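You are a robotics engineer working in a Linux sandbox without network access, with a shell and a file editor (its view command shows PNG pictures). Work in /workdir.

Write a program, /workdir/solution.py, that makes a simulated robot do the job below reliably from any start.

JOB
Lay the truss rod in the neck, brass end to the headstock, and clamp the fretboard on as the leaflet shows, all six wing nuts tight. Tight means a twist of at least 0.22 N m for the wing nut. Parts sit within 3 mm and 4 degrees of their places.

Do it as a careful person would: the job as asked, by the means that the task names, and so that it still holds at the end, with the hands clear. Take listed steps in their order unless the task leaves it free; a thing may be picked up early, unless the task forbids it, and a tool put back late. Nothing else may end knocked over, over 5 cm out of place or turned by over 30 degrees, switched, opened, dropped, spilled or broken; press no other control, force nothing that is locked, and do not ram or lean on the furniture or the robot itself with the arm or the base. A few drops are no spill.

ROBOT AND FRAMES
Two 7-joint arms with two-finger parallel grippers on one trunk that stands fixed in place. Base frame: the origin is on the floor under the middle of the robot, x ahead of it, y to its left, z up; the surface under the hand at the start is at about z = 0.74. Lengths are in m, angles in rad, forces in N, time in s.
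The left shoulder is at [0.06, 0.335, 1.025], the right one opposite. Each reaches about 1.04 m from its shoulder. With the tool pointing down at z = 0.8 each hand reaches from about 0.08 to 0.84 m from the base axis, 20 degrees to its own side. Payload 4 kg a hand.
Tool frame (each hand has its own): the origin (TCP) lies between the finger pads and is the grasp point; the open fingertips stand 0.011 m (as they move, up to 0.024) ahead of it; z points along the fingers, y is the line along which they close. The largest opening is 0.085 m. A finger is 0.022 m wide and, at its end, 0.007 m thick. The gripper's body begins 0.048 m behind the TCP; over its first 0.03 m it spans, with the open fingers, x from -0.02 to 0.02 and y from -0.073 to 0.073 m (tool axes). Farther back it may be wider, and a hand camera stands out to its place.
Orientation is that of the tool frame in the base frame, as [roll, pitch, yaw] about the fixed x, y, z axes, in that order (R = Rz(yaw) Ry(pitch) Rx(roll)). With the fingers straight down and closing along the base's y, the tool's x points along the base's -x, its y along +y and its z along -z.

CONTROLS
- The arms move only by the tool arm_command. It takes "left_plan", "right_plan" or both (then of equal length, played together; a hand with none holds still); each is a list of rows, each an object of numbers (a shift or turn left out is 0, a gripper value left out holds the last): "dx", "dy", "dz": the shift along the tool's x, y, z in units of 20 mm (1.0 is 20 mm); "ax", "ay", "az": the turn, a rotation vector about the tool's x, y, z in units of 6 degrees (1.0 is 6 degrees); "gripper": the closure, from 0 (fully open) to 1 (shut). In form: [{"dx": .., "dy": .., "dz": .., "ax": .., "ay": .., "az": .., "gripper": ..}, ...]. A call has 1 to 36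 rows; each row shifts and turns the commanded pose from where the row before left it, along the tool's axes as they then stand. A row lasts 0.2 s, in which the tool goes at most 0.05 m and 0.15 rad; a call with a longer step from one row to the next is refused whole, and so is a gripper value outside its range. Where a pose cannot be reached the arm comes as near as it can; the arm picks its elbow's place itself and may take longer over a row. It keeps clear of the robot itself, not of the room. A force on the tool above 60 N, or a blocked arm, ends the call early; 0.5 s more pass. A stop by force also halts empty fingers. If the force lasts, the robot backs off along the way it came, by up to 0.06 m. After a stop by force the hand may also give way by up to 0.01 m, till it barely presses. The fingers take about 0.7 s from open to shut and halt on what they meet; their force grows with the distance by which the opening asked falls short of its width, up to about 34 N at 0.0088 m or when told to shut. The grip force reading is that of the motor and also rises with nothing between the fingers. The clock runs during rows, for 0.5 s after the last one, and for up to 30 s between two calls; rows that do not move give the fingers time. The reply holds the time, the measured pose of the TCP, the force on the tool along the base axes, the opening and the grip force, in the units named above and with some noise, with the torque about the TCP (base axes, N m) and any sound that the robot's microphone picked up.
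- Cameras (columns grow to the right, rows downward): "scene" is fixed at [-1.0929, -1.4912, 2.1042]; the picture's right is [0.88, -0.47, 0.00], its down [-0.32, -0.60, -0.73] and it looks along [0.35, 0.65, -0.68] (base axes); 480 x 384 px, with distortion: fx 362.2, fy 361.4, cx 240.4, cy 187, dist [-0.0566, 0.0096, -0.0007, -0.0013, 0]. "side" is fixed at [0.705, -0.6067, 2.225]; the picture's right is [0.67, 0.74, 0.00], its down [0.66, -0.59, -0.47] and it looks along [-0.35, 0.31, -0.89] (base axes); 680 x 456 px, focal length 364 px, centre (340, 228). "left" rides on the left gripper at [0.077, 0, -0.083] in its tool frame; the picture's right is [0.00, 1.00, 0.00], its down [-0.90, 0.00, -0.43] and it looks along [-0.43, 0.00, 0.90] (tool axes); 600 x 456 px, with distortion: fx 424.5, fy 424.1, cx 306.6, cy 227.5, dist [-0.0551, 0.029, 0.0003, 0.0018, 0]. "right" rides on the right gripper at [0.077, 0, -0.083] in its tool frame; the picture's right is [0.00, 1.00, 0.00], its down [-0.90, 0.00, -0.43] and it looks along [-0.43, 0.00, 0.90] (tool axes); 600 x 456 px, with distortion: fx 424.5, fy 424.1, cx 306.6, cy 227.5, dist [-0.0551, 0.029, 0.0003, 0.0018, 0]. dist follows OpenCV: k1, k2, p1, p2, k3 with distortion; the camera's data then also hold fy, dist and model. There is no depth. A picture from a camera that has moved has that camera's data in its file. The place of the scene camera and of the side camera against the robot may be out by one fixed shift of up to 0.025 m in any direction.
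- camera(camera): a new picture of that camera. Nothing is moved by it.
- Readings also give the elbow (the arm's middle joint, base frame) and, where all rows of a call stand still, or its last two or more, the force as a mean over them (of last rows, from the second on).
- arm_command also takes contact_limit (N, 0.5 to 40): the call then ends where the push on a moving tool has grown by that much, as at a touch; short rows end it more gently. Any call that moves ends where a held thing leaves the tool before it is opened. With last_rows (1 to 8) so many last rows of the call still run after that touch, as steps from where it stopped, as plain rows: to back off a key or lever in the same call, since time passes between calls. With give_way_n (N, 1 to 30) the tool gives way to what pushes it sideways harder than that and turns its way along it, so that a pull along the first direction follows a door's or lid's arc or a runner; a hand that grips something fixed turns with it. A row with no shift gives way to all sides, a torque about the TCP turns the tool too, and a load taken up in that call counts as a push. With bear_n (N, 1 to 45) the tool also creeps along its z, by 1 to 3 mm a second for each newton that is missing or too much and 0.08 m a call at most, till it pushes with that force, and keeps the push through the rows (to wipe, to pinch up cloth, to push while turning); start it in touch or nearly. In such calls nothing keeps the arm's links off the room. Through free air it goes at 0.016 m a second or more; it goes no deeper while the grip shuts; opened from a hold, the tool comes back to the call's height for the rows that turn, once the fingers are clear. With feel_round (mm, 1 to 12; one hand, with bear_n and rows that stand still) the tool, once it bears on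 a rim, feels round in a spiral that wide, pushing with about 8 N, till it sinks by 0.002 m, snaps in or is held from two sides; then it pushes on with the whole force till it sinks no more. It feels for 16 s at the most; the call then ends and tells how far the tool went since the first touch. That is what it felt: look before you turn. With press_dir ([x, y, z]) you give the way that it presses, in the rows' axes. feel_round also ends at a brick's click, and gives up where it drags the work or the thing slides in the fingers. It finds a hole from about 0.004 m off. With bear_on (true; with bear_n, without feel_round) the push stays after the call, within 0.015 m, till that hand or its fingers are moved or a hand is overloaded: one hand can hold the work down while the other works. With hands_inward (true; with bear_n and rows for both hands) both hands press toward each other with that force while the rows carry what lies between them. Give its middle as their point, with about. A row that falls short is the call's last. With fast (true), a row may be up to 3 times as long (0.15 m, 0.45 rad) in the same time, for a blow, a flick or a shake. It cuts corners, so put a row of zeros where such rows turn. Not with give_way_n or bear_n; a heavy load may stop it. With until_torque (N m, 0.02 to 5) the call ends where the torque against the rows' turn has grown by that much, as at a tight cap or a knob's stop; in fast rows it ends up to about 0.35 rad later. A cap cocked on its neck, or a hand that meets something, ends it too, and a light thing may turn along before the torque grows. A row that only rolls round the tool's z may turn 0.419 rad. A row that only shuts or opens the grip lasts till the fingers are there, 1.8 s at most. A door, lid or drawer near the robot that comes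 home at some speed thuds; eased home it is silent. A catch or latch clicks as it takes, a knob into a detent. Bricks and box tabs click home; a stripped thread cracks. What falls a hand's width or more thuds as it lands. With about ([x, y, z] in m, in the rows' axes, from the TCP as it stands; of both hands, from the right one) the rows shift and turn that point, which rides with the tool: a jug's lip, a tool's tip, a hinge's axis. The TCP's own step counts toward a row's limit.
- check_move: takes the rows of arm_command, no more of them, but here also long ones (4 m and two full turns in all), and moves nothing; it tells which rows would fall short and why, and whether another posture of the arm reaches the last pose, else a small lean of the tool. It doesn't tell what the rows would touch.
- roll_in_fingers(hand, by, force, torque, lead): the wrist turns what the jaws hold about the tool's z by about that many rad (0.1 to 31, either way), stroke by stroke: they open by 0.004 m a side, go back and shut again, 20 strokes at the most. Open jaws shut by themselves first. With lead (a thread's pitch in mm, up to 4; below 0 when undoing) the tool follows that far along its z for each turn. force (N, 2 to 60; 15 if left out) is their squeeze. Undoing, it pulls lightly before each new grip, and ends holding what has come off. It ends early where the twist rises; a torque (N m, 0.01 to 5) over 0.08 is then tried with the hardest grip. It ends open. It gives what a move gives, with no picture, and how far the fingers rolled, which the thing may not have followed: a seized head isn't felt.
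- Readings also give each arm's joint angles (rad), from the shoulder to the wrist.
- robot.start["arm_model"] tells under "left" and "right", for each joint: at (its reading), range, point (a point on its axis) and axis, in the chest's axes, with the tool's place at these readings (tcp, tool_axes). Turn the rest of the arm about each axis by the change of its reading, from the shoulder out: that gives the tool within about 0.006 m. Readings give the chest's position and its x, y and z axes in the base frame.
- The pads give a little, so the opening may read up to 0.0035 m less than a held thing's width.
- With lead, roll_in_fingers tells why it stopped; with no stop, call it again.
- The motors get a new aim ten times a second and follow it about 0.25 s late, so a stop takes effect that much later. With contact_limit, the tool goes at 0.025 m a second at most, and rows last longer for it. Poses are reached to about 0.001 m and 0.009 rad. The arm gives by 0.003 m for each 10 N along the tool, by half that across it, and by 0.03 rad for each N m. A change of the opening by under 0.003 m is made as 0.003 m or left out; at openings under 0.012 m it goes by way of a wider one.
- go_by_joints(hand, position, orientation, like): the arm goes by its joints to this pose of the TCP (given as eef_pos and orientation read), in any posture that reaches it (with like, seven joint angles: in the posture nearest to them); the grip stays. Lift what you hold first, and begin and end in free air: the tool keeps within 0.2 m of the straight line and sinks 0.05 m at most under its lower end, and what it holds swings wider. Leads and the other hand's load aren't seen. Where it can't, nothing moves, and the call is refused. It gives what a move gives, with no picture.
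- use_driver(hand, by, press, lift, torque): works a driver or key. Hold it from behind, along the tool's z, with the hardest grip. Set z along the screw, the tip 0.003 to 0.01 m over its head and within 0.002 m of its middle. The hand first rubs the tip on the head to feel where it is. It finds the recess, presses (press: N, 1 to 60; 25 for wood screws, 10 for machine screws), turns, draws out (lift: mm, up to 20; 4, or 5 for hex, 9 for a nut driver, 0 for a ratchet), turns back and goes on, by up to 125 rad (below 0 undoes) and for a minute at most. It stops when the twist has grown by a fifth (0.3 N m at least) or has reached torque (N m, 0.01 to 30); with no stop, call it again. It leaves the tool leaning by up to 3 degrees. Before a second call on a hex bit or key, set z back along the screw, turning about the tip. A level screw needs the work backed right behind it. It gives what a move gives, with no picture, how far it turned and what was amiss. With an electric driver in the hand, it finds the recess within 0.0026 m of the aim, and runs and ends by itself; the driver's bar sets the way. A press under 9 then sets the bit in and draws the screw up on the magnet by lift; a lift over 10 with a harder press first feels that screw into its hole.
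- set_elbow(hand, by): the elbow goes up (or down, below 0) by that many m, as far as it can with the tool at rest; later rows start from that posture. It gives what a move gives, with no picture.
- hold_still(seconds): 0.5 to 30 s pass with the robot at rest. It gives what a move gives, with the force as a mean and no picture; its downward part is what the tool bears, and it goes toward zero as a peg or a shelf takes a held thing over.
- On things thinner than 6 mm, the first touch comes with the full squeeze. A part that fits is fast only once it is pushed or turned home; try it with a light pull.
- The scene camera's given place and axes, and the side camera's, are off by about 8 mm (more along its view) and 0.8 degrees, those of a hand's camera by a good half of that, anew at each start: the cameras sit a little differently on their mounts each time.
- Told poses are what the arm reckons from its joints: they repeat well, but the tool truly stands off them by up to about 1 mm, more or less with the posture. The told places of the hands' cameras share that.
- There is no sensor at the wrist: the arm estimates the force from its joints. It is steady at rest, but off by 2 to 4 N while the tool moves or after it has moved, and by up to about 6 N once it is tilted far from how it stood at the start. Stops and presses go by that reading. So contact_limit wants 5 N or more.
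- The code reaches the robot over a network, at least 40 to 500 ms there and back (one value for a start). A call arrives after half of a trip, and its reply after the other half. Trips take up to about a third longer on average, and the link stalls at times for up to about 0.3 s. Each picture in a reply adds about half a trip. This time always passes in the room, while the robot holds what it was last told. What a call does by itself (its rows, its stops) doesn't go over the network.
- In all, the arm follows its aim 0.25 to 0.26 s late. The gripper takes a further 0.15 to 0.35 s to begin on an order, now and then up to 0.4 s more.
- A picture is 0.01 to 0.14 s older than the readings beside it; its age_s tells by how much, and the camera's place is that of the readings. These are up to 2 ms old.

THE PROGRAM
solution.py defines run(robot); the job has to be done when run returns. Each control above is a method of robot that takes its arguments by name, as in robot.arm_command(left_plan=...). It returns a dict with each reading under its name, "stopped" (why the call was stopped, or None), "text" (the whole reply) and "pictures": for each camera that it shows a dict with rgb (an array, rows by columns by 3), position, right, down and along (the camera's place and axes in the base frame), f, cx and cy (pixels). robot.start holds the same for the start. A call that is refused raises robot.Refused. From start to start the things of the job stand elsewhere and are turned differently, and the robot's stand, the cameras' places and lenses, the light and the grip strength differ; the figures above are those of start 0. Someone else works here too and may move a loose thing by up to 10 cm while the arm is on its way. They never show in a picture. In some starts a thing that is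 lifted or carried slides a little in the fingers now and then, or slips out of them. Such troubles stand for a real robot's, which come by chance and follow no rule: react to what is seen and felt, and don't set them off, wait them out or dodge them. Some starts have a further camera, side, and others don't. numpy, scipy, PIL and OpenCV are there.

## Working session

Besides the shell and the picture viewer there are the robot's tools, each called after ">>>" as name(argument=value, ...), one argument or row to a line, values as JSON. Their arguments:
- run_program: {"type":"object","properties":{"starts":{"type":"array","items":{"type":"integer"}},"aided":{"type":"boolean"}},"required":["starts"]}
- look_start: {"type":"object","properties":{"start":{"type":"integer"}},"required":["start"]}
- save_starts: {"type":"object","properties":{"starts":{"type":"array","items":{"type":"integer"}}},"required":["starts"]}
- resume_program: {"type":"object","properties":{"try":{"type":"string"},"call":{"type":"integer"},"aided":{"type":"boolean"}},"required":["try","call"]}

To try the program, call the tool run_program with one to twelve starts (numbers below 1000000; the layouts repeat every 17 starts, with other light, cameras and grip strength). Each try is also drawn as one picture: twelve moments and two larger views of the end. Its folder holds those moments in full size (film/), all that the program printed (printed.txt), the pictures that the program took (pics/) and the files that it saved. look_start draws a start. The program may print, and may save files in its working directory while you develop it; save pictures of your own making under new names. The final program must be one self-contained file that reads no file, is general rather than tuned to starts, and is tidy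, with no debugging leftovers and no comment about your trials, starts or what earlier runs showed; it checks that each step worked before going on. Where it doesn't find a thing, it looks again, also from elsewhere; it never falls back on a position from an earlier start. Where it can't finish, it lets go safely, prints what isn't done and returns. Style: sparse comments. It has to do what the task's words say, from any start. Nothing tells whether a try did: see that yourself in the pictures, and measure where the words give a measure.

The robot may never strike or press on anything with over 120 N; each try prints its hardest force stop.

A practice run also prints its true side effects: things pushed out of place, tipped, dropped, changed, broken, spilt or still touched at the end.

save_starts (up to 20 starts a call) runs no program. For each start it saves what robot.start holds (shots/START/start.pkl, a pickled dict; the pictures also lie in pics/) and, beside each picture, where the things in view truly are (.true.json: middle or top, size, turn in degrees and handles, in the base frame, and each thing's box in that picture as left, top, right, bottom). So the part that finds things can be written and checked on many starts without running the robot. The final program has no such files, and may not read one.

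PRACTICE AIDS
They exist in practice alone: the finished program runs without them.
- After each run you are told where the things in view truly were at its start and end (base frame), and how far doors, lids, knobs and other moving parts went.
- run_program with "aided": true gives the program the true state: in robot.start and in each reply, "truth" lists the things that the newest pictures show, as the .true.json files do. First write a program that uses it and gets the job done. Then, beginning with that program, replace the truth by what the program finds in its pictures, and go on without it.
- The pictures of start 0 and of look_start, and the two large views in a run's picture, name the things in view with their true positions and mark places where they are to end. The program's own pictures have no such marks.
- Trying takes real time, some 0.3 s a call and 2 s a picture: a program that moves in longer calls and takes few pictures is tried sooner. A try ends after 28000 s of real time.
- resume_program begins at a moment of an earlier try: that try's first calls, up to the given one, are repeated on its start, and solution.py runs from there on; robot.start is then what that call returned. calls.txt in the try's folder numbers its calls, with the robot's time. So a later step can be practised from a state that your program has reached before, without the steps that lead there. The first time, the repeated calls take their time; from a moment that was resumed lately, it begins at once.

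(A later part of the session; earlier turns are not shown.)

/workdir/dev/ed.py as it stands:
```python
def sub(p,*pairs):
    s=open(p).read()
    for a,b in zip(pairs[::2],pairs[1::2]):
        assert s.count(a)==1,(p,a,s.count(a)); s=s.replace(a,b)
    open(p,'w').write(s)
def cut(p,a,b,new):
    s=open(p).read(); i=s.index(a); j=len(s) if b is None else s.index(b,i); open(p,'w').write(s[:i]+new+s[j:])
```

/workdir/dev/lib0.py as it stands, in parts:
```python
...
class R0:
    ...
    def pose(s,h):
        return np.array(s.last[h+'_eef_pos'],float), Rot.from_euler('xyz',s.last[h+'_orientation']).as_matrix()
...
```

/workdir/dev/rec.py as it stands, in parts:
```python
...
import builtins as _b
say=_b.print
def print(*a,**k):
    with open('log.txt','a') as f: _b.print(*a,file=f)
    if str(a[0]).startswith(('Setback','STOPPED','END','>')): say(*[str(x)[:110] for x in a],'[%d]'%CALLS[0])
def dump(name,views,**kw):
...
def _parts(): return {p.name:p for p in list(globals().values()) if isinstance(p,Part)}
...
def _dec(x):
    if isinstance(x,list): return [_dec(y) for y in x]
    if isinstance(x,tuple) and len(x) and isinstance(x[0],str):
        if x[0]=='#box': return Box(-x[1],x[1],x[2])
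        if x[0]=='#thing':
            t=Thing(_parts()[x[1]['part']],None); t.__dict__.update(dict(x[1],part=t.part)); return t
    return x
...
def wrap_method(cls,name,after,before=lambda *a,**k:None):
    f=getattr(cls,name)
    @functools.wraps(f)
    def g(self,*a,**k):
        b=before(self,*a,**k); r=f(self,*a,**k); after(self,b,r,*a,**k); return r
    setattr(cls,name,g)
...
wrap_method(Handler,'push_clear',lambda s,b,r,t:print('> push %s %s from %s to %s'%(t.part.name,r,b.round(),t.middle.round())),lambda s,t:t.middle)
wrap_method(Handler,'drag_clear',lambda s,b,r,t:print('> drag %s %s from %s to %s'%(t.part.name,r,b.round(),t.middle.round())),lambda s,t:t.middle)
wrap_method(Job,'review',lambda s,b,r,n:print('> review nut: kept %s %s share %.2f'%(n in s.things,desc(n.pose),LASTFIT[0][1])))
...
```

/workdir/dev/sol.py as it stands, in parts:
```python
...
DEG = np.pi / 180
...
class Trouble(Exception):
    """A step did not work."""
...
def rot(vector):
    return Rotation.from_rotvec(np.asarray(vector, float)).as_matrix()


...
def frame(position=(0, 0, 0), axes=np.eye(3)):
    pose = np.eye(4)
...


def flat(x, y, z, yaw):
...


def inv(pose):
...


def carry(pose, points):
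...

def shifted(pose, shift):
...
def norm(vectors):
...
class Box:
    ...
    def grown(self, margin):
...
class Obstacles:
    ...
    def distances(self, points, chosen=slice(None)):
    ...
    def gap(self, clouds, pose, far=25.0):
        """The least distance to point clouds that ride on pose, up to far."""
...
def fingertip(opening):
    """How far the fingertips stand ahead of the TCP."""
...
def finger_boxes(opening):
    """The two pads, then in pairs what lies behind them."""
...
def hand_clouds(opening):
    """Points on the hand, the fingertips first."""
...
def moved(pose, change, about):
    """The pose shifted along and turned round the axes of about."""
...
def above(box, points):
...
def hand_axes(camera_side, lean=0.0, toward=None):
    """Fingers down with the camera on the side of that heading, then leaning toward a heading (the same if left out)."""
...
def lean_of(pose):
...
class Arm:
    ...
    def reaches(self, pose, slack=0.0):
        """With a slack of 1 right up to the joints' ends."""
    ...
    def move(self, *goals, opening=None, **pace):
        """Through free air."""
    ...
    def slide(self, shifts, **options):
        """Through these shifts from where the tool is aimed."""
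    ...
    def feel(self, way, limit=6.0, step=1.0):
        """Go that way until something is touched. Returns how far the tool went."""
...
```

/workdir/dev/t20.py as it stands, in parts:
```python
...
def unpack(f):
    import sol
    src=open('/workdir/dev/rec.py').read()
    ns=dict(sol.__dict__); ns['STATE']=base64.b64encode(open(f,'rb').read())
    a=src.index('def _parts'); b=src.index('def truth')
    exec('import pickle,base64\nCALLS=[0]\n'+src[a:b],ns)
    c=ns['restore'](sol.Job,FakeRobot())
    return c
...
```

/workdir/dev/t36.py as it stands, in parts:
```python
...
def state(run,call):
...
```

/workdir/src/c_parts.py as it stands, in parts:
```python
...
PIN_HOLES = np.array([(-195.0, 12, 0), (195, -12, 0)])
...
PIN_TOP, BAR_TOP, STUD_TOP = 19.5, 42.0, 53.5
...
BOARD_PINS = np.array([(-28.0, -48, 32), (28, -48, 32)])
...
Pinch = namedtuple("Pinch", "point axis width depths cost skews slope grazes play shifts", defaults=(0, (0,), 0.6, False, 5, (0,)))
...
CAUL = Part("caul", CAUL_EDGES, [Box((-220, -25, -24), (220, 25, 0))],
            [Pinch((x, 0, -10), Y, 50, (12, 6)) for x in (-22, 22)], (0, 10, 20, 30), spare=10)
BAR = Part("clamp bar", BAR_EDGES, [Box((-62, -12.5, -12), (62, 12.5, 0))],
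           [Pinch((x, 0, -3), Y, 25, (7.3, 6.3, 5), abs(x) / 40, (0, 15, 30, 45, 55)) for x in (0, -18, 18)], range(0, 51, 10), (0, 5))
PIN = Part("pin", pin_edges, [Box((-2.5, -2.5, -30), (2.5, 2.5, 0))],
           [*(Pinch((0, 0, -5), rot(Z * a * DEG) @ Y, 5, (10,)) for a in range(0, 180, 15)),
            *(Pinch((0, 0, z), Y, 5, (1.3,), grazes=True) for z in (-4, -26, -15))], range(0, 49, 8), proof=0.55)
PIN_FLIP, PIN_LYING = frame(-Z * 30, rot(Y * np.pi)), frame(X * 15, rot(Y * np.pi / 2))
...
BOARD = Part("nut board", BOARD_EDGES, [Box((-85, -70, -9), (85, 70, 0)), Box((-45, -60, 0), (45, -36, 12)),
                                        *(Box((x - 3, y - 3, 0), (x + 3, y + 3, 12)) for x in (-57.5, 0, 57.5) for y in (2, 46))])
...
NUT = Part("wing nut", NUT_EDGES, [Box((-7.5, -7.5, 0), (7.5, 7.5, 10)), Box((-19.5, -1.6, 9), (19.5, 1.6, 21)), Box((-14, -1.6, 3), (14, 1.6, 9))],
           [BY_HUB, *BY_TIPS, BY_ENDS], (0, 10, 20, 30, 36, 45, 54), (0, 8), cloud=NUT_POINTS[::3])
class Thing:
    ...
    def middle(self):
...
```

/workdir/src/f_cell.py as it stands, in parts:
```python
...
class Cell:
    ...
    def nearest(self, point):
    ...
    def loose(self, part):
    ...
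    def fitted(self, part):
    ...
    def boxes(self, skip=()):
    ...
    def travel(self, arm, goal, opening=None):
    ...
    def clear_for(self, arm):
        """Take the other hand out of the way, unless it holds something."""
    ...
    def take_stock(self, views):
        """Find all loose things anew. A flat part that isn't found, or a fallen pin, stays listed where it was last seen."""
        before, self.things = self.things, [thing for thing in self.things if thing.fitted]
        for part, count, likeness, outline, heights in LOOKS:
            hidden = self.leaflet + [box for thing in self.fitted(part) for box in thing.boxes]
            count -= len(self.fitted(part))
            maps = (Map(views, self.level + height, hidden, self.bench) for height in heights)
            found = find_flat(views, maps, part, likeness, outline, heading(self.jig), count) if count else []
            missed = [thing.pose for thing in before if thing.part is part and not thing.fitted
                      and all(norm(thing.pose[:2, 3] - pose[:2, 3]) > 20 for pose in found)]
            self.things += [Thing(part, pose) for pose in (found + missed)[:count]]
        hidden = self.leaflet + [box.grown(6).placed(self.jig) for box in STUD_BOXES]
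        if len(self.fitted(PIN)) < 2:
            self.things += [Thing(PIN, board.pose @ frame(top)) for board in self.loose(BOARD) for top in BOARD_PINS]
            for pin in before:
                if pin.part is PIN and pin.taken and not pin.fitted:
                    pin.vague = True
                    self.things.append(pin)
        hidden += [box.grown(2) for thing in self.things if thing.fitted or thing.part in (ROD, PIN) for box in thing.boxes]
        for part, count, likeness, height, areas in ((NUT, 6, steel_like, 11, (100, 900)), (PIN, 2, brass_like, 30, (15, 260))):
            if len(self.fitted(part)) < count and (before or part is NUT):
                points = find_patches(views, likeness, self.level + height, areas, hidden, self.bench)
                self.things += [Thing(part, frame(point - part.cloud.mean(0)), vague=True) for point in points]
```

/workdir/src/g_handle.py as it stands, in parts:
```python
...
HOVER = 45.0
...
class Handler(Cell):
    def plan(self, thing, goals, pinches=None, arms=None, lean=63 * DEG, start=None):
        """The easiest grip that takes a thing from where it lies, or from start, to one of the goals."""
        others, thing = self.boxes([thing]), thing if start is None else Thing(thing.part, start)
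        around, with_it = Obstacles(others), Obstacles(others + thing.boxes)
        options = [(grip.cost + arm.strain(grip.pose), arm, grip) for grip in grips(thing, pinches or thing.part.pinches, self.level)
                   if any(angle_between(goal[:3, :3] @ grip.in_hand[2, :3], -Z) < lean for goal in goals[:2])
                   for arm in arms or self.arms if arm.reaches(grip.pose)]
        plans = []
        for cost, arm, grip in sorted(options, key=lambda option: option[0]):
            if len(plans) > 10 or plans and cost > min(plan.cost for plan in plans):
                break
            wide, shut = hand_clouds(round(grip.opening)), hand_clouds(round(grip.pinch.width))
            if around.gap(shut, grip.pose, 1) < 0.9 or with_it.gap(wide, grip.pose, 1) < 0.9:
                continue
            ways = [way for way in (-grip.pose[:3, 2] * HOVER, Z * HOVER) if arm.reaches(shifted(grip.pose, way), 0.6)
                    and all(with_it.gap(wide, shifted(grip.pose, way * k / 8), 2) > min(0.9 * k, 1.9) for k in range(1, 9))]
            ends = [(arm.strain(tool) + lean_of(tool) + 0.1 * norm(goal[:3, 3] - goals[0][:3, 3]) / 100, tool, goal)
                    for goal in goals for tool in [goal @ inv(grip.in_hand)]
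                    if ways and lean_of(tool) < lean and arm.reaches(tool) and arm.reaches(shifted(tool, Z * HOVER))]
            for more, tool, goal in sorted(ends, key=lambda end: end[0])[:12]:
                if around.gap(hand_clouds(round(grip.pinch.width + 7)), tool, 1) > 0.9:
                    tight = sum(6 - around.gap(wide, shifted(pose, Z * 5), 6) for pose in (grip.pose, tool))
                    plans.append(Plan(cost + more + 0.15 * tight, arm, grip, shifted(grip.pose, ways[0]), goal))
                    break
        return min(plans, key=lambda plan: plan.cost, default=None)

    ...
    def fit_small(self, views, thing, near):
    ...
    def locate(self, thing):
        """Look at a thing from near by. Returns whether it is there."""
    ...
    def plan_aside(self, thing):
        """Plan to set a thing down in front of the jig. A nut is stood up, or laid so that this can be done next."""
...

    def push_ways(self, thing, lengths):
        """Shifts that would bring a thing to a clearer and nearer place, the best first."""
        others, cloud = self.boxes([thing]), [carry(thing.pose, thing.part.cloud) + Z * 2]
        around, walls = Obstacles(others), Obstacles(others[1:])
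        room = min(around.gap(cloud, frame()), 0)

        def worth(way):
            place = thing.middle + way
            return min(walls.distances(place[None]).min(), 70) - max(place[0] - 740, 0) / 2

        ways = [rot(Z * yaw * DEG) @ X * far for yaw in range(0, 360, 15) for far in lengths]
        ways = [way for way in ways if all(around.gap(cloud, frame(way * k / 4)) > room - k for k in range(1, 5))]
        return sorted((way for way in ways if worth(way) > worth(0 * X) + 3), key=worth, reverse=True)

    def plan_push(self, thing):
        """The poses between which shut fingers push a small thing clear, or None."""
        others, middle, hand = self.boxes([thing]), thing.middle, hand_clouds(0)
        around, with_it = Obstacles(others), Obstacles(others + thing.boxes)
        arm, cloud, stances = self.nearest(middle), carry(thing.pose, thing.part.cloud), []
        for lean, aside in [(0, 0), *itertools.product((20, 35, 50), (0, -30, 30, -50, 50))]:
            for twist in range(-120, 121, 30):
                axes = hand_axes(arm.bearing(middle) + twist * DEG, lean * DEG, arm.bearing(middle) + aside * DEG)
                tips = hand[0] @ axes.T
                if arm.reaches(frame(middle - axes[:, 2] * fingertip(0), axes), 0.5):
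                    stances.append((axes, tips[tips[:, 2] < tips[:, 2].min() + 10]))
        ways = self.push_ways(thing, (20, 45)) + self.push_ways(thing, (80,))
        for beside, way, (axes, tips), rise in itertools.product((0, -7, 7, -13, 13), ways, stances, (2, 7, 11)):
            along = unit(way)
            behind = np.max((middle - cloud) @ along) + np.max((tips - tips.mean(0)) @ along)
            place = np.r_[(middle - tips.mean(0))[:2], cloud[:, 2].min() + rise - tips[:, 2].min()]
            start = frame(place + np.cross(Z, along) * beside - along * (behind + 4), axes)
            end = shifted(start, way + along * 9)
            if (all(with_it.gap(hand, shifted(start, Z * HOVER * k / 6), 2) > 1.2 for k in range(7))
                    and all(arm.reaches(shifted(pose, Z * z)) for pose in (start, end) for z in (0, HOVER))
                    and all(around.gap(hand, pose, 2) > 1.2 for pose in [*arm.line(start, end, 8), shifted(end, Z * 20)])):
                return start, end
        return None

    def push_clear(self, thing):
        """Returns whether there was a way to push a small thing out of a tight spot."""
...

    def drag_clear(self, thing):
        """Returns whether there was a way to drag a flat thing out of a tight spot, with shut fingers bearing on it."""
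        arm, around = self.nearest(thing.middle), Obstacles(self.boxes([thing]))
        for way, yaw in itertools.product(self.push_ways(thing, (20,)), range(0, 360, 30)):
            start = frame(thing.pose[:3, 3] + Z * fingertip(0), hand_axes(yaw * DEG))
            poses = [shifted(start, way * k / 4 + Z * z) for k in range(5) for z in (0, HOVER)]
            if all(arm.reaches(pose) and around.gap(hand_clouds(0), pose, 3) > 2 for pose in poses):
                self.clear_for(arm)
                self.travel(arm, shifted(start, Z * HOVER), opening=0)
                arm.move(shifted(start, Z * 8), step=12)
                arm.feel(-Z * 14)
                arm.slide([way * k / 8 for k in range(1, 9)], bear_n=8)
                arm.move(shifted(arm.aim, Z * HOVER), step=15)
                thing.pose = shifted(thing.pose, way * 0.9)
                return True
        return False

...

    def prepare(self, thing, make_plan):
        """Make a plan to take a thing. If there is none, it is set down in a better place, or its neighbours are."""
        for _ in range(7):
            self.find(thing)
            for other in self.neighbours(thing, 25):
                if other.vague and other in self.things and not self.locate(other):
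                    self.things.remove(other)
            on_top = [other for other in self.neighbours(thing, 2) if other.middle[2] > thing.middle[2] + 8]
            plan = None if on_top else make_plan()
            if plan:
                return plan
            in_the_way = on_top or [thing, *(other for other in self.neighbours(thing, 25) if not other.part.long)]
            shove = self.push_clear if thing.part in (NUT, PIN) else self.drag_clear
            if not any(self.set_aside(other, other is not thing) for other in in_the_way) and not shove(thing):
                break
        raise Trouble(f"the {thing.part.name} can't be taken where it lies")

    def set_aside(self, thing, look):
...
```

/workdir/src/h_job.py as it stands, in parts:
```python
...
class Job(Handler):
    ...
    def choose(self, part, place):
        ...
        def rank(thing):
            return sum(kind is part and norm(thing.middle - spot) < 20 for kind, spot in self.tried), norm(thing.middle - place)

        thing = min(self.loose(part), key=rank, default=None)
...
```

```bash
cd /workdir && python3 - <<'E'
import sys; sys.path.insert(0,'dev')
from ed import *
sub('src/c_parts.py','''[*(Pinch((0, 0, -5), rot(Z * a * DEG) @ Y, 5, (10,)) for a in range(0, 180, 15)),
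''','''[*(Pinch((0, 0, -5), rot(Z * a * DEG) @ Y, 5, (10,), shifts=(0, -8, 8)) for a in range(0, 180, 15)),
            Pinch((0, 0, -15), Z, 30, (1.3,), 0.5, (0, 10), grazes=True, shifts=(0, -4, 4, -8, 8)),
''')
cut('src/f_cell.py',"        if len(self.fitted(PIN)) < 2:\n            self.things += [Thing(PIN, board","        hidden += [box.grown(2)",
'''        if len(self.fitted(PIN)) < 2:
            known = [pin for pin in before if pin.part is PIN and not pin.fitted and (pin.taken or not pin.vague)]
            for pin in known:
                pin.vague = pin.taken
            self.things += known or [Thing(PIN, board.pose @ frame(top)) for board in self.loose(BOARD) for top in BOARD_PINS]
''')
sub('src/f_cell.py',"A flat part that isn't found, or a fallen pin, stays listed where it was last seen.","Pins, and flat parts that aren't found, stay listed where they were last seen.")
sub('src/h_job.py','''            return sum(kind is part and norm(thing.middle - spot) < 20 for kind, spot in self.tried), norm(thing.middle - place)
''','''            tries = sum(kind is part and norm(thing.middle - spot) < 20 for kind, spot in self.tried)
            return tries, part is PIN and thing.vague and not thing.taken, norm(thing.middle - place)
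''')
cut('src/g_handle.py','    def push_ways(','    def plan_push(','''    def riders(self, thing):
        """A thing and what stands on it."""
        return [other for other in self.things if other is thing or thing.part is BOARD and above(thing.boxes[0], other.middle)]

    def push_ways(self, thing, lengths, sake=None):
        """Shifts that would bring a thing to a clearer and nearer place, or give another one room, the best first."""
        others, cloud = self.boxes(self.riders(thing)), [carry(thing.pose, thing.part.cloud) + Z * 2]
        around, walls = Obstacles(others), Obstacles(thing.boxes if sake else others[1:])
        room = min(around.gap(cloud, frame()), 0)

        def worth(way):
            place = sake.middle - way if sake else thing.middle + way
            return min(walls.distances(place[None]).min(), 70) - max(place[0] - 740, 0) / 2

        ways = [rot(Z * yaw * DEG) @ X * far for yaw in range(0, 360, 15) for far in lengths]
        ways = [way for way in ways if all(around.gap(cloud, frame(way * k / 4)) > room - k for k in range(1, 5))]
        return sorted((way for way in ways if worth(way) > worth(0 * X) + (12 if sake else 3)), key=worth, reverse=True)

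''')
sub('src/g_handle.py','''            if (all(with_it.gap(hand, shifted(start, Z * HOVER * k / 6), 2) > 1.2 for k in range(7))
''','''            swept = (carry(inv(start), cloud - along * far) for far in range(10, behind.astype(int) + 16, 6))
            if (min(fingers.distances(points).min() for points in swept) < -2.4
                    and all(with_it.gap(hand, shifted(start, Z * HOVER * k / 6), 2) > 1.2 for k in range(7))
''',"around, with_it = Obstacles(others), Obstacles(others + thing.boxes)\n        arm, cloud, stances",
"around, with_it, fingers = Obstacles(others), Obstacles(others + thing.boxes), Obstacles(finger_boxes(0)[:4])\n        arm, cloud, stances",
"range(10, behind.astype(int) + 16, 6)","(10, 16, 22)")
cut('src/g_handle.py','    def drag_clear(','    def prepare(','''    def drag(self, thing, sake=None):
        """Returns whether there was a way to drag a flat thing a little aside, with shut fingers bearing on it."""
        arm, hand, around = self.nearest(thing.middle), hand_clouds(0), Obstacles(self.boxes([thing]))
        with_it = Obstacles(self.boxes())
        for way, x, yaw in itertools.product(self.push_ways(thing, (20,), sake), (0, -28, 28), range(0, 360, 30)):
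            start = frame(carry(thing.pose, X * x) + Z * fingertip(0), hand_axes(yaw * DEG))
            poses = [shifted(start, way * k / 4 + Z * z) for k in range(5) for z in (0, HOVER)]
            if with_it.gap(hand, shifted(start, Z * 5)) > 3 and all(arm.reaches(pose) and around.gap(hand, pose) > 2 for pose in poses):
                self.clear_for(arm)
                self.travel(arm, shifted(start, Z * HOVER), opening=0)
                arm.move(shifted(start, Z * 8), step=12)
                arm.feel(-Z * 14)
                arm.slide([way * k / 8 for k in range(1, 9)], bear_n=8)
                arm.move(shifted(arm.aim, Z * HOVER), step=15)
                for other in self.riders(thing):
                    other.pose = shifted(other.pose, way * 0.9)
                self.locate(thing)
                return True
        return False

    def neighbours(self, thing, within):
        """The loose things near a thing, the nearest first."""
        cloud = carry(thing.pose, thing.part.cloud)
        gaps = {other: Obstacles(other.boxes).distances(cloud).min() for other in self.things
                if other.part is not PIN and not other.fitted and thing not in self.riders(other)}
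        return sorted((other for other in gaps if gaps[other] < within), key=gaps.get)

    def make_room(self, thing):
        """Returns whether a thing that is hemmed in, or a neighbour of it, could be moved."""
        near = self.neighbours(thing, 25)
        if any(self.set_aside(other, other is not thing) for other in [thing, *near] if other is thing or other.part in (NUT, BAR)):
            return True
        if thing.part not in (NUT, PIN):
            return self.drag(thing)
        return any(self.drag(other, thing) for other in self.neighbours(thing, 18) if other.part in (BOARD, CAUL)) or self.push_clear(thing)

''')
cut('src/g_handle.py',"            on_top = [other","        raise Trouble(f\"the {thing.part.name} can't be taken",'''            on_top = [other for other in self.neighbours(thing, 2) if other.middle[2] > thing.middle[2] + 8 and thing.part is not PIN]
            plan = None if on_top else make_plan()
            if plan:
                return plan
            if not (any(self.set_aside(other, True) for other in on_top if other.part is not BOARD) or self.make_room(thing)):
                break
''')
sub('dev/rec.py',"wrap_method(Handler,'drag_clear',lambda s,b,r,t:print('> drag %s %s from %s to %s'%(t.part.name,r,b.round(),t.middle.round())),lambda s,t:t.middle)",
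"wrap_method(Handler,'drag',lambda s,b,r,t,k=None:print('> drag %s %s from %s to %s'%(t.part.name,r,b.round(),t.middle.round())),lambda s,t,k=None:t.middle)",
"    if str(a[0]).startswith(('Setback','STOPPED','END','>')): say(","    SAID[0]+=str(a[0]).startswith(('Setback','>'))\n    if str(a[0]).startswith(('STOPPED','END')) or SAID[0]<16 and str(a[0]).startswith(('Setback','>')): say(",
"say=_b.print\n","say=_b.print; SAID=[0]\n","t=Thing(_parts()[x[1]['part']],None); ","t=Thing(_parts()[x[1]['part']],None); ")
E
python3 dev/build.py
cat > dev/t66.py <<'E'
from t36 import *
import re
# what the planner does with the pins that were stuck
def show(c,name):
    f=getattr(Handler,name)
for it in sys.argv[1:]:
    run,call=it.split(':'); call=int(call); log=open('runs/'+run+'/log.txt').read()
    call,p=[(int(a),np.array(b.split(),float)) for a,b in re.findall(r'\[(\d+)\] locate pin True share \S+ at \[([^\]]*)\]',log) if int(a)>=call][0]
    c,vs=state(run,call); c.things=[t for t in c.things if t.part is not PIN or t.fitted]
    t=Thing(PIN,frame(p+Z*15),True); c.things.append(t); t.pose,sh=c.fit_small(vs,t,t.pose); t.vague=False
    goals=[shifted(c.jig@flat(*(PIN_HOLES[1]+Z*PIN_TOP),y*DEG)@e,Z*1.5) for y in range(0,360,15) for e in (np.eye(4),PIN_FLIP)]
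    R=[]
    Handler.locate=lambda s,t:True
    for k in range(3):
        t0=time.time(); plan=c.plan(t,goals); aside=plan or c.plan_aside(t)
        if aside: R.append(('direct' if plan else 'aside')+' w%d lean %d'%(aside.grip.pinch.width,lean_of(aside.grip.pose)/DEG)); break
        for o in c.neighbours(t,18):
            b=o.middle
            if o.part in(BOARD,CAUL) and c.drag(o,t): R.append('drag %s %s'%(o.part.name,(o.middle-b)[:2].round())); break
        else:
            pp=c.plan_push(t); R.append('push %s %.0fs'%(pp and (pp[1]-pp[0])[:2,3].round(),time.time()-t0)); break
    print(it,t.middle.round(),'axis',t.pose[:3,2].round(1),'%.2f'%sh,R)
E
python3 dev/t66.py 057_start0:148 058_start0:380 058_start0:463 058_start1:370 058_start2:380 058_start2:404 058_start4:380 058_start4:396 058_start5:152 058_start5:163 058_start8:152 058_start8:163 057_start9:446
```

```text
057_start0:148 [ 583. -164.  742.] axis [-0.9  0.4  0. ] 0.58 ['drag nut board [  0. -18.]', 'push [-28.  -8.] 2s']
058_start0:380 [ 598. -162.  742.] axis [0.7 0.7 0. ] 0.85 ['drag nut board [  0. -18.]', 'drag nut board [  0. -18.]', 'push [54.  0.] 3s']
058_start0:463 [ 598. -162.  742.] axis [0.7 0.7 0. ] 0.77 ['drag nut board [  0. -18.]', 'drag nut board [  0. -18.]', 'push [54.  0.] 3s']
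058_start1:370 [ 614. -187.  742.] axis [-0.1  1.   0. ] 0.73 ['drag nut board [-18.   0.]', 'push None 1s']
058_start2:380 [ 575. -267.  751.] axis [-0.4  0.9  0. ] 0.77 ['push [ 0. 54.] 1s']
058_start2:404 [ 558. -292.  751.] axis [-0.3  1.   0. ] 0.65 ['push [-44.  77.] 1s']
058_start4:380 [ 580. -130.  768.] axis [-0.2  1.   0. ] 0.75 ['push None 10s']
058_start4:396 [ 630. -143.  742.] axis [-0.1  1.   0. ] 0.82 ['drag caul [18.  0.]', 'push [  0. -29.] 5s']
058_start5:152 [ 566. -152.  755.] axis [0. 0. 1.] 0.53 ['drag nut board [  0. -18.]', 'push [89.  0.] 38s']
058_start5:163 [ 584. -154.  742.] axis [1.  0.1 0. ] 0.79 ['drag nut board [  0. -18.]', 'push [54.  0.] 6s']
058_start8:152 [583. -78. 751.] axis [0. 1. 0.] 0.96 ['push [54.  0.] 1s']
058_start8:163 [620. -81. 742.] axis [-0.1  1.   0. ] 0.90 ['drag nut board [-18.   0.]', 'push None 1s']
057_start9:446 [ 555. -314.  790.] axis [-0.2  1.   0. ] 0.55 ['push [-27. -47.] 1s']
```

```bash
cd /workdir && wc -l src/* && cat src/g_handle.py
```

```text
   176 src/a_geometry.py
   267 src/b_views.py
   163 src/c_parts.py
   316 src/d_find.py
   224 src/e_arm.py
   252 src/f_cell.py
   387 src/g_handle.py
   243 src/h_job.py
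  2028 total


# ---------------------------------------------------------------- taking and setting down

Grip = namedtuple("Grip", "cost pinch pose in_hand opening")
Plan = namedtuple("Plan", "cost arm grip hover goal")
HOVER = 45.0


def lined_up(in_hand, pinch):
    """How a thing lies in the hand once the jaws have centred it and turned it into line."""
    axis = in_hand[:3, :3] @ pinch.axis
    axes = swing(axis, Y * np.sign(axis[1])) @ in_hand[:3, :3]
    return frame(carry(in_hand, pinch.point) * (1, 0, 1) - axes @ pinch.point, axes)


def grips(thing, pinches, level):
    """Ways to take a thing. With a skew or a roll the jaws turn it into line as they close."""
    part = thing.part
    for pinch in pinches:
        point, axis = carry(thing.pose, pinch.point), thing.pose[:3, :3] @ pinch.axis
        if abs(axis[2]) > pinch.slope or pinch.grazes and part is NUT and point[2] - level > pinch.depths[0] + 3:
            continue
        for flip, lean, roll in itertools.product((1, -1), part.leans, part.rolls):
            y = flip * unit(axis * (1, 1, 0))
            axes = rot(np.cross(y, Z) * roll) @ rot(y * lean) @ np.c_[np.cross(Z, y), y, -Z]
            for (rank, depth), skew, shift in itertools.product(enumerate(pinch.depths), both_ways(pinch.skews), pinch.shifts):
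                # The more the fingers lean and the less deep they go, the nearer to their lower corner they hold.
                spare = max(depth - 2.2 / np.cos(lean), 0) / max(abs(axes[2, 0]), 1e-6)
                inset = 0 if pinch.grazes else min(11 * (1 - abs(lean) / (65 * DEG)), spare)
                pad = np.array([np.copysign(11 - inset, -axes[2, 0]), 0, fingertip(pinch.width)])
                place = point - axes @ pad - Z * (depth - abs(axes[2, 0]) * inset) + np.cross(Z, y) * shift
                touches = (point + np.outer((1, -1), axis) * pinch.width / 2 - place) @ axes
                if np.abs(touches[:, 0]).max() > 9 or touches[:, 2].max() > pad[2] - 2:
                    continue
                turned = frame(point, rot(Z * skew)) @ frame(place - point, axes)
                cost = pinch.cost + 0.4 * rank + abs(lean) + 3 * abs(skew) + 4 * abs(roll) + 2 * abs(axis[2]) + abs(shift) / 8
                opening = (pinch.width + 22 * abs(np.sin(skew))) / np.cos(skew) + part.spare
                yield Grip(cost, pinch, turned, lined_up(inv(frame(place, axes)) @ thing.pose, pinch), min(opening, OPEN))


def rough_pinches(nut):
    """Wherever level jaws would close on a nut from two opposite sides, however it lies."""
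    cloud = carry(nut.pose, NUT_POINTS)
    floor, pinches = cloud[:, 2].min(), []
    cloud = cloud[cloud[:, 2] > floor + 3]
    for yaw in range(0, 180, 12):
        axis = rot(Z * yaw * DEG) @ X
        along = cloud @ axis
        pairs = itertools.product(cloud[along < along.min() + 1], cloud[along > along.max() - 1])
        a, b = min(pairs, key=lambda pair: norm(np.cross(pair[1] - pair[0], axis)) - 2 * min(pair[0][2], pair[1][2], floor + 8))
        askew, point = norm(np.cross(b - a, axis)), np.r_[(a + b)[:2] / 2, min(a[2], b[2])]
        depths = {min(depth, point[2] - floor - 1.3) for depth in (7, 4.5, 3)}
        if askew < 14 and max(depths) > 3.2:
            pinches.append(Pinch(carry(inv(nut.pose), point), axis @ nut.pose[:3, :3], np.ptp(along),
                                 sorted(depths, reverse=True), 0.3 + askew / 15, play=np.ptp(along) - 8,
                                 shifts=(0, -7, 7) if askew < 5 else (0,)))
    return pinches


def tilt_of(pose):
    return angle_between(pose[:3, 2], Z)


class Handler(Cell):
    def plan(self, thing, goals, pinches=None, arms=None, lean=63 * DEG, start=None):
        """The easiest grip that takes a thing from where it lies, or from start, to one of the goals."""
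        others, thing = self.boxes([thing]), thing if start is None else Thing(thing.part, start)
        around, with_it = Obstacles(others), Obstacles(others + thing.boxes)
        options = [(grip.cost + arm.strain(grip.pose), arm, grip) for grip in grips(thing, pinches or thing.part.pinches, self.level)
                   if any(angle_between(goal[:3, :3] @ grip.in_hand[2, :3], -Z) < lean for goal in goals[:2])
                   for arm in arms or self.arms if arm.reaches(grip.pose)]
        plans = []
        for cost, arm, grip in sorted(options, key=lambda option: option[0]):
            if len(plans) > 10 or plans and cost > min(plan.cost for plan in plans):
                break
            wide, shut = hand_clouds(round(grip.opening)), hand_clouds(round(grip.pinch.width))
            if around.gap(shut, grip.pose, 1) < 0.9 or with_it.gap(wide, grip.pose, 1) < 0.9:
                continue
            ways = [way for way in (-grip.pose[:3, 2] * HOVER, Z * HOVER) if arm.reaches(shifted(grip.pose, way), 0.6)
                    and all(with_it.gap(wide, shifted(grip.pose, way * k / 8), 2) > min(0.9 * k, 1.9) for k in range(1, 9))]
            ends = [(arm.strain(tool) + lean_of(tool) + 0.1 * norm(goal[:3, 3] - goals[0][:3, 3]) / 100, tool, goal)
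                    for goal in goals for tool in [goal @ inv(grip.in_hand)]
                    if ways and lean_of(tool) < lean and arm.reaches(tool) and arm.reaches(shifted(tool, Z * HOVER))]
            for more, tool, goal in sorted(ends, key=lambda end: end[0])[:12]:
                if around.gap(hand_clouds(round(grip.pinch.width + 7)), tool, 1) > 0.9:
                    tight = sum(6 - around.gap(wide, shifted(pose, Z * 5), 6) for pose in (grip.pose, tool))
                    plans.append(Plan(cost + more + 0.15 * tight, arm, grip, shifted(grip.pose, ways[0]), goal))
                    break
        return min(plans, key=lambda plan: plan.cost, default=None)

    def cover(self, *things):
        """What may hide some of these things."""
        return [box.grown(-1.5) for box in self.boxes(things)[1:]]

    def floors(self, thing):
        """The heights on which a small thing may rest."""
        margin = PIN_RANGE if thing.part is PIN else 15
        tops = [box.corners()[:, 2].max() for box in self.boxes([thing]) if above(box.grown(margin), thing.middle)]
        return np.unique(np.round([top for top in tops if top < self.level + 95], 1))

    def fit_small(self, views, thing, near):
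        if thing.part is NUT:
            return fit_nut(views, Thing(NUT, near).middle, self.floors(thing), self.leaflet)
        return fit_pin(views, near, self.floors(thing), self.other_brass(), self.cover(*self.loose(PIN)))

    def locate(self, thing):
        """Look at a thing from near by. Returns whether it is there."""
        part, point, cover = thing.part, thing.middle, self.cover(thing)
        arm, distance, skip = self.nearest(point), 400 if part.long else 180, [thing, *self.loose(BOARD)]
        views = self.inspect(arm, point, distance, (0, 0.6) if thing.vague or part is NUT else (0.55, 0.55) if part is PIN else (0.1,), skip)
        if not views:
            return False
        if part in (NUT, PIN):
            pose, share = self.fit_small(views, thing, thing.pose)
            if 0 < share < 0.65:
                views = self.inspect(arm, Thing(part, pose).middle, distance, (0.5,), skip, seen=views)
                pose, share = self.fit_small(views, thing, pose)
        else:
            pose, share = fit_flat(views, part, thing.pose, 6, 6, 2 * DEG, cover)
            if share < max(part.proof + 0.1, 0.65):
                views = self.inspect(arm, point, distance, (0.7,), skip, seen=views)
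                pose, share = best(fit_askew(views, part, way, cover) for way in either_way(thing.pose))
        twins = [other for other in self.loose(part) if other is not thing
                 and norm(other.middle - Thing(part, pose).middle) < (6 if not other.vague else PIN_RANGE if part is PIN else 22)]
        if share < part.proof - 0.05 or part is not PIN and not all(other.vague for other in twins):
            return False
        thing.pose, thing.vague = pose, False
        self.things = [other for other in self.things if other not in twins]
        return True

    def find(self, thing):
        if not self.locate(thing):
            raise Trouble(f"the {thing.part.name} is not where it was")

    def take(self, thing, plan):
        arm, grip, part = plan.arm, plan.grip, thing.part
        self.clear_for(arm)
        self.travel(arm, plan.hover, opening=grip.opening)
        views, cover, middle = [arm.look()], self.cover(thing), frame(thing.middle)
        starts = thing.pose, search(views, part.edges, thing.pose, (4, 4, 0, 0, 0, 0), cover, middle)
        pose, share = best((refine(views, part.edges, start, (1, 1, 0.3, 0, 0, 0.02), cover, (6, 3, 2), middle) for start in starts), 0.15)
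        if share < 0.35:
            raise Trouble(f"the {part.name} has moved")
        target, thing.pose = pose @ inv(thing.pose) @ grip.pose, pose
        near = shifted(target, (plan.hover - grip.pose)[:3, 3] * 0.2)
        if arm.play(arm.route([near], step=15) + arm.line(near, target, step=4), contact_limit=14):
            arm.move(plan.hover)
            raise Trouble(f"the fingers met something on their way to the {part.name}")
        if grip.pinch.grazes:
            arm.feel(-Z * 6, step=0.5)
        arm.jaws(0)
        if not grip.pinch.width - grip.pinch.play < arm.opening < grip.pinch.width + 4:
            width = arm.opening
            arm.jaws(grip.opening)
            arm.move(plan.hover)
            raise Trouble(f"the jaws closed to {width:.0f} mm on the {part.name}")
        thing.taken = True
        arm.load, arm.in_hand = thing, lined_up(inv(arm.tool) @ target @ grip.in_hand, grip.pinch)
        arm.origin = arm.tool @ arm.in_hand
        arm.move(shifted(arm.aim, Z * HOVER), step=15)

    def fit_load(self, arm, views):
        """A load may have slid or tipped between the pads, or not have come quite into line with them."""
        thing, part = arm.load, arm.load.part
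        hidden = arm.boxes[:2] + [box.placed(self.jig) for box in STUD_BOXES]
        pads, turn = arm.tool @ frame(Z * (fingertip(arm.opening) - 4)), min(14 / norm(part.cloud).max(), 0.4)
        starts = thing.pose, search(views, part.edges, thing.pose, (9, 0, 9, 0, turn, 0), hidden, pads)
        spread = 2, 0.3, 2, 0.003, turn / 2, 0.004
        in_line = best((refine(views, part.edges, start, spread, hidden, about=pads) for start in starts), 0.05)
        if part is not BAR:
            return in_line
        level = frame(pads[:3, 3], thing.pose[:3, :3])
        start = search(views, part.edges, thing.pose, (4, 2, 0, 0, 0, 0.1), hidden, level)
        return best([in_line, refine(views, part.edges, start, (2, 1, 2, 0.03, 0.1, 0.05), hidden, about=level)], 0.12)

    def measure(self, arm, closely=False):
        """Find how a load lies in the hand. The other hand looks as well if it is long or has slid. Returns how far it has."""
        thing, part, other = arm.load, arm.load.part, self.arms[arm is self.left]
        views = [arm.look()]
        if part.long:
            end = carry(thing.pose, X * 190 * np.sign(-arm.side * thing.pose[1, 0]))
            views += self.inspect(other, end, 170, (0.75, 0), [thing])
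        else:
            pose, share = self.fit_load(arm, views)
            if share > 0.45 and part.apart(pose, thing.pose) < 2.2 and not closely:
                return 0
            views += self.inspect(other, thing.middle, 200, (0.9,), [thing], arm.tool[:3, 0])
        pose, share = self.fit_load(arm, views)
        if share < 0.35:
            raise Trouble(f"the {part.name} is not seen in the hand")
        slid = part.apart(pose, thing.pose)
        thing.pose, arm.in_hand = pose, inv(arm.tool) @ pose
        return slid

    def lower(self, arm, goal, entry):
        """Lower a load over pins or into a hole that it meets at the height entry. Returns whether it went down."""
        part, tool = arm.load.part, goal @ inv(arm.in_hand)
        floor = carry(goal, part.cloud)[:, 2].min()
        short = max(0, floor + 1 - carry(tool, hand_clouds(round(arm.opening))[0])[:, 2].min())
        arm.move(shifted(tool, Z * (entry + 3)), step=5)
        if part.long:
            arm.square_up(shifted(tool, Z * (entry + 3)))
        arm.slide([-Z * 2, -Z * 4, *(rot(Z * 1.25 * k) @ X * 0.9 - Z * (4 + 0.25 * k) for k in range(10)), -Z * 6.5])
        arm.feel(-Z * max(entry - 2.5 - short, 1), 8)
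        for width in (2, 4):
            if arm.tool[2, 3] - tool[2, 3] > short + 0.25 * entry:
                arm.feel_round(width)
        if arm.tool[2, 3] - tool[2, 3] > short + 0.25 * entry:
            return False
        # A long part that rests on one pin tips in the fingers with hardly any force.
        return not part.long or part.apart(self.fit_load(arm, [arm.look()])[0], goal) < entry - 2

    def let_go(self, arm):
        arm.jaws(min(arm.opening + 9, OPEN))
        arm.load = None
        arm.move(shifted(arm.aim, Z * HOVER), step=20)

    def set_down(self, arm, goal):
        tool = goal @ inv(arm.in_hand)
        self.travel(arm, shifted(tool, Z * 30))
        if arm.load.part is PIN and abs(goal[2, 2]) > 0.9:
            self.lower(arm, goal, 11)
        else:
            arm.move(shifted(tool, Z * 12), step=12)
            arm.feel(-Z * 16)
        self.let_go(arm)

    def resting(self, thing, lie=np.eye(4), count=3):
        """Poses of a thing, lying that way, at the clearest places on the bench between the robot and the jig."""
        around = Obstacles(self.boxes([thing])[1:])
        spots = np.array([(self.jig[0, 3] - x, y, self.level) for x in range(120, 221, 20) for y in range(-300, 301, 25)])
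        gaps = around.distances(spots + Z * 5).min(0)
        cost = np.abs(spots[:, 1]) / 150 + np.abs(spots[:, 0] - 390) / 150 + 3 * np.maximum(1 - gaps / 90, 0)
        chosen = []
        for spot in spots[np.argsort(cost)]:
            if all(norm(spot - other) > 70 for other in chosen):
                chosen.append(spot)
        lie = shifted(lie, Z * (1.5 - carry(lie, thing.part.cloud)[:, 2].min()))
        poses = [flat(*spot, yaw * DEG) @ lie for spot in chosen[:count] for yaw in range(0, 360, 30)]
        return [pose for pose in poses if around.gap([thing.part.cloud], pose) > 6]

    def plan_aside(self, thing):
        """Plan to set a thing down in front of the jig. A nut is stood up, or laid so that this can be done next."""
        if thing.part is PIN:
            return self.plan(thing, self.resting(thing, PIN_LYING))
        upright = self.resting(thing)
        plan = self.plan(thing, upright)
        if plan or thing.part is not NUT:
            return plan
        lying = self.resting(thing, frame(Y * 10, rot(X * np.pi / 2)), 2)
        rolled = flat(0, 0, 0, 20 * DEG)
        later = [(plan.cost, k) for k, pose in enumerate(lying)
                 for plan in [self.plan(thing, upright, BY_TIPS[1:], start=shifted(pose, -Z * 1.5) @ rolled)] if plan]
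        turned = frame(Z * 10, rot(Z * np.pi)) @ frame(-Z * 10)
        # One that stands on its wings is set down aslant, so that it comes to lie.
        as_it_is = frame(axes=thing.pose[:3, :3] @ rot(X * 30 * DEG * (tilt_of(thing.pose) > 160 * DEG)))
        choices = [[lying[k], lying[k] @ turned] for _, k in sorted(later)[:4]] + [self.resting(thing, as_it_is)]
        pinches = NUT.pinches + rough_pinches(thing)
        return next(filter(None, (self.plan(thing, goals, pinches) for goals in choices)), None)

    def riders(self, thing):
        """A thing and what stands on it."""
        return [other for other in self.things if other is thing or thing.part is BOARD and above(thing.boxes[0], other.middle)]

    def push_ways(self, thing, lengths, sake=None):
        """Shifts that would bring a thing to a clearer and nearer place, or give another one room, the best first."""
        others, cloud = self.boxes(self.riders(thing)), [carry(thing.pose, thing.part.cloud) + Z * 2]
        around, walls = Obstacles(others), Obstacles(thing.boxes if sake else others[1:])
        room = min(around.gap(cloud, frame()), 0)

        def worth(way):
            place = sake.middle - way if sake else thing.middle + way
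            return min(walls.distances(place[None]).min(), 70) - max(place[0] - 740, 0) / 2

        ways = [rot(Z * yaw * DEG) @ X * far for yaw in range(0, 360, 15) for far in lengths]
        ways = [way for way in ways if all(around.gap(cloud, frame(way * k / 4)) > room - k for k in range(1, 5))]
        return sorted((way for way in ways if worth(way) > worth(0 * X) + (12 if sake else 3)), key=worth, reverse=True)

    def plan_push(self, thing):
        """The poses between which shut fingers push a small thing clear, or None."""
        others, middle, hand = self.boxes([thing]), thing.middle, hand_clouds(0)
        around, with_it, fingers = Obstacles(others), Obstacles(others + thing.boxes), Obstacles(finger_boxes(0)[:4])
        arm, cloud, stances = self.nearest(middle), carry(thing.pose, thing.part.cloud), []
        for lean, aside in [(0, 0), *itertools.product((20, 35, 50), (0, -30, 30, -50, 50))]:
            for twist in range(-120, 121, 30):
                axes = hand_axes(arm.bearing(middle) + twist * DEG, lean * DEG, arm.bearing(middle) + aside * DEG)
                tips = hand[0] @ axes.T
                if arm.reaches(frame(middle - axes[:, 2] * fingertip(0), axes), 0.5):
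                    stances.append((axes, tips[tips[:, 2] < tips[:, 2].min() + 10]))
        ways = self.push_ways(thing, (20, 45)) + self.push_ways(thing, (80,))
        for beside, way, (axes, tips), rise in itertools.product((0, -7, 7, -13, 13), ways, stances, (2, 7, 11)):
            along = unit(way)
            behind = np.max((middle - cloud) @ along) + np.max((tips - tips.mean(0)) @ along)
            place = np.r_[(middle - tips.mean(0))[:2], cloud[:, 2].min() + rise - tips[:, 2].min()]
            start = frame(place + np.cross(Z, along) * beside - along * (behind + 4), axes)
            end = shifted(start, way + along * 9)
            swept = (carry(inv(start), cloud - along * far) for far in (10, 16, 22))
            if (min(fingers.distances(points).min() for points in swept) < -2.4
                    and all(with_it.gap(hand, shifted(start, Z * HOVER * k / 6), 2) > 1.2 for k in range(7))
                    and all(arm.reaches(shifted(pose, Z * z)) for pose in (start, end) for z in (0, HOVER))
                    and all(around.gap(hand, pose, 2) > 1.2 for pose in [*arm.line(start, end, 8), shifted(end, Z * 20)])):
                return start, end
        return None

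    def push_clear(self, thing):
        """Returns whether there was a way to push a small thing out of a tight spot."""
        arm, poses = self.nearest(thing.middle), self.plan_push(thing)
        if poses:
            start, end = poses
            self.clear_for(arm)
            self.travel(arm, shifted(start, Z * HOVER), opening=0)
            if not arm.play(arm.route([start], step=5), contact_limit=8):
                arm.play(arm.route([end], step=4), contact_limit=8)
            arm.move(shifted(arm.aim, unit((start - end)[:3, 3]) * 3), shifted(arm.aim, Z * HOVER), step=15)
            thing.pose, thing.vague = shifted(thing.pose, (end - start)[:3, 3] * 0.7), True
        return bool(poses)

    def drag(self, thing, sake=None):
        """Returns whether there was a way to drag a flat thing a little aside, with shut fingers bearing on it."""
        arm, hand, around = self.nearest(thing.middle), hand_clouds(0), Obstacles(self.boxes([thing]))
        with_it = Obstacles(self.boxes())
        for way, x, yaw in itertools.product(self.push_ways(thing, (20,), sake), (0, -28, 28), range(0, 360, 30)):
            start = frame(carry(thing.pose, X * x) + Z * fingertip(0), hand_axes(yaw * DEG))
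            poses = [shifted(start, way * k / 4 + Z * z) for k in range(5) for z in (0, HOVER)]
            if with_it.gap(hand, shifted(start, Z * 5)) > 3 and all(arm.reaches(pose) and around.gap(hand, pose) > 2 for pose in poses):
                self.clear_for(arm)
                self.travel(arm, shifted(start, Z * HOVER), opening=0)
                arm.move(shifted(start, Z * 8), step=12)
                arm.feel(-Z * 14)
                arm.slide([way * k / 8 for k in range(1, 9)], bear_n=8)
                arm.move(shifted(arm.aim, Z * HOVER), step=15)
                for other in self.riders(thing):
                    other.pose = shifted(other.pose, way * 0.9)
                self.locate(thing)
                return True
        return False

    def neighbours(self, thing, within):
        """The loose things near a thing, the nearest first."""
        cloud = carry(thing.pose, thing.part.cloud)
        gaps = {other: Obstacles(other.boxes).distances(cloud).min() for other in self.things
                if other.part is not PIN and not other.fitted and thing not in self.riders(other)}
        return sorted((other for other in gaps if gaps[other] < within), key=gaps.get)

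    def make_room(self, thing):
        """Returns whether a thing that is hemmed in, or a neighbour of it, could be moved."""
        near = self.neighbours(thing, 25)
        if any(self.set_aside(other, other is not thing) for other in [thing, *near] if other is thing or other.part in (NUT, BAR)):
            return True
        if thing.part not in (NUT, PIN):
            return self.drag(thing)
        return any(self.drag(other, thing) for other in self.neighbours(thing, 18) if other.part in (BOARD, CAUL)) or self.push_clear(thing)

    def prepare(self, thing, make_plan):
        """Make a plan to take a thing. If there is none, it is set down in a better place, or its neighbours are."""
        for _ in range(7):
            self.find(thing)
            for other in self.neighbours(thing, 25):
                if other.vague and other in self.things and not self.locate(other):
                    self.things.remove(other)
            on_top = [other for other in self.neighbours(thing, 2) if other.middle[2] > thing.middle[2] + 8 and thing.part is not PIN]
            plan = None if on_top else make_plan()
            if plan:
                return plan
            if not (any(self.set_aside(other, True) for other in on_top if other.part is not BOARD) or self.make_room(thing)):
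                break
        raise Trouble(f"the {thing.part.name} can't be taken where it lies")

    def set_aside(self, thing, look):
        if look:
            self.find(thing)
        plan = self.plan_aside(thing)
        if plan:
            self.take(thing, plan)
            self.set_down(plan.arm, plan.goal)
        return bool(plan)

    def unload(self, arm):
        """Put back what a hand holds, and take the hand up and away from it."""
        if arm.load:
            arm.jaws(0)
        if arm.load and arm.opening > 2 and arm.feel(Z * 20, 15, 2) > 10:
            self.set_down(arm, arm.origin)
        elif arm.tool[2, 3] < self.level + 180:
            self.let_go(arm)
        arm.load = None
```

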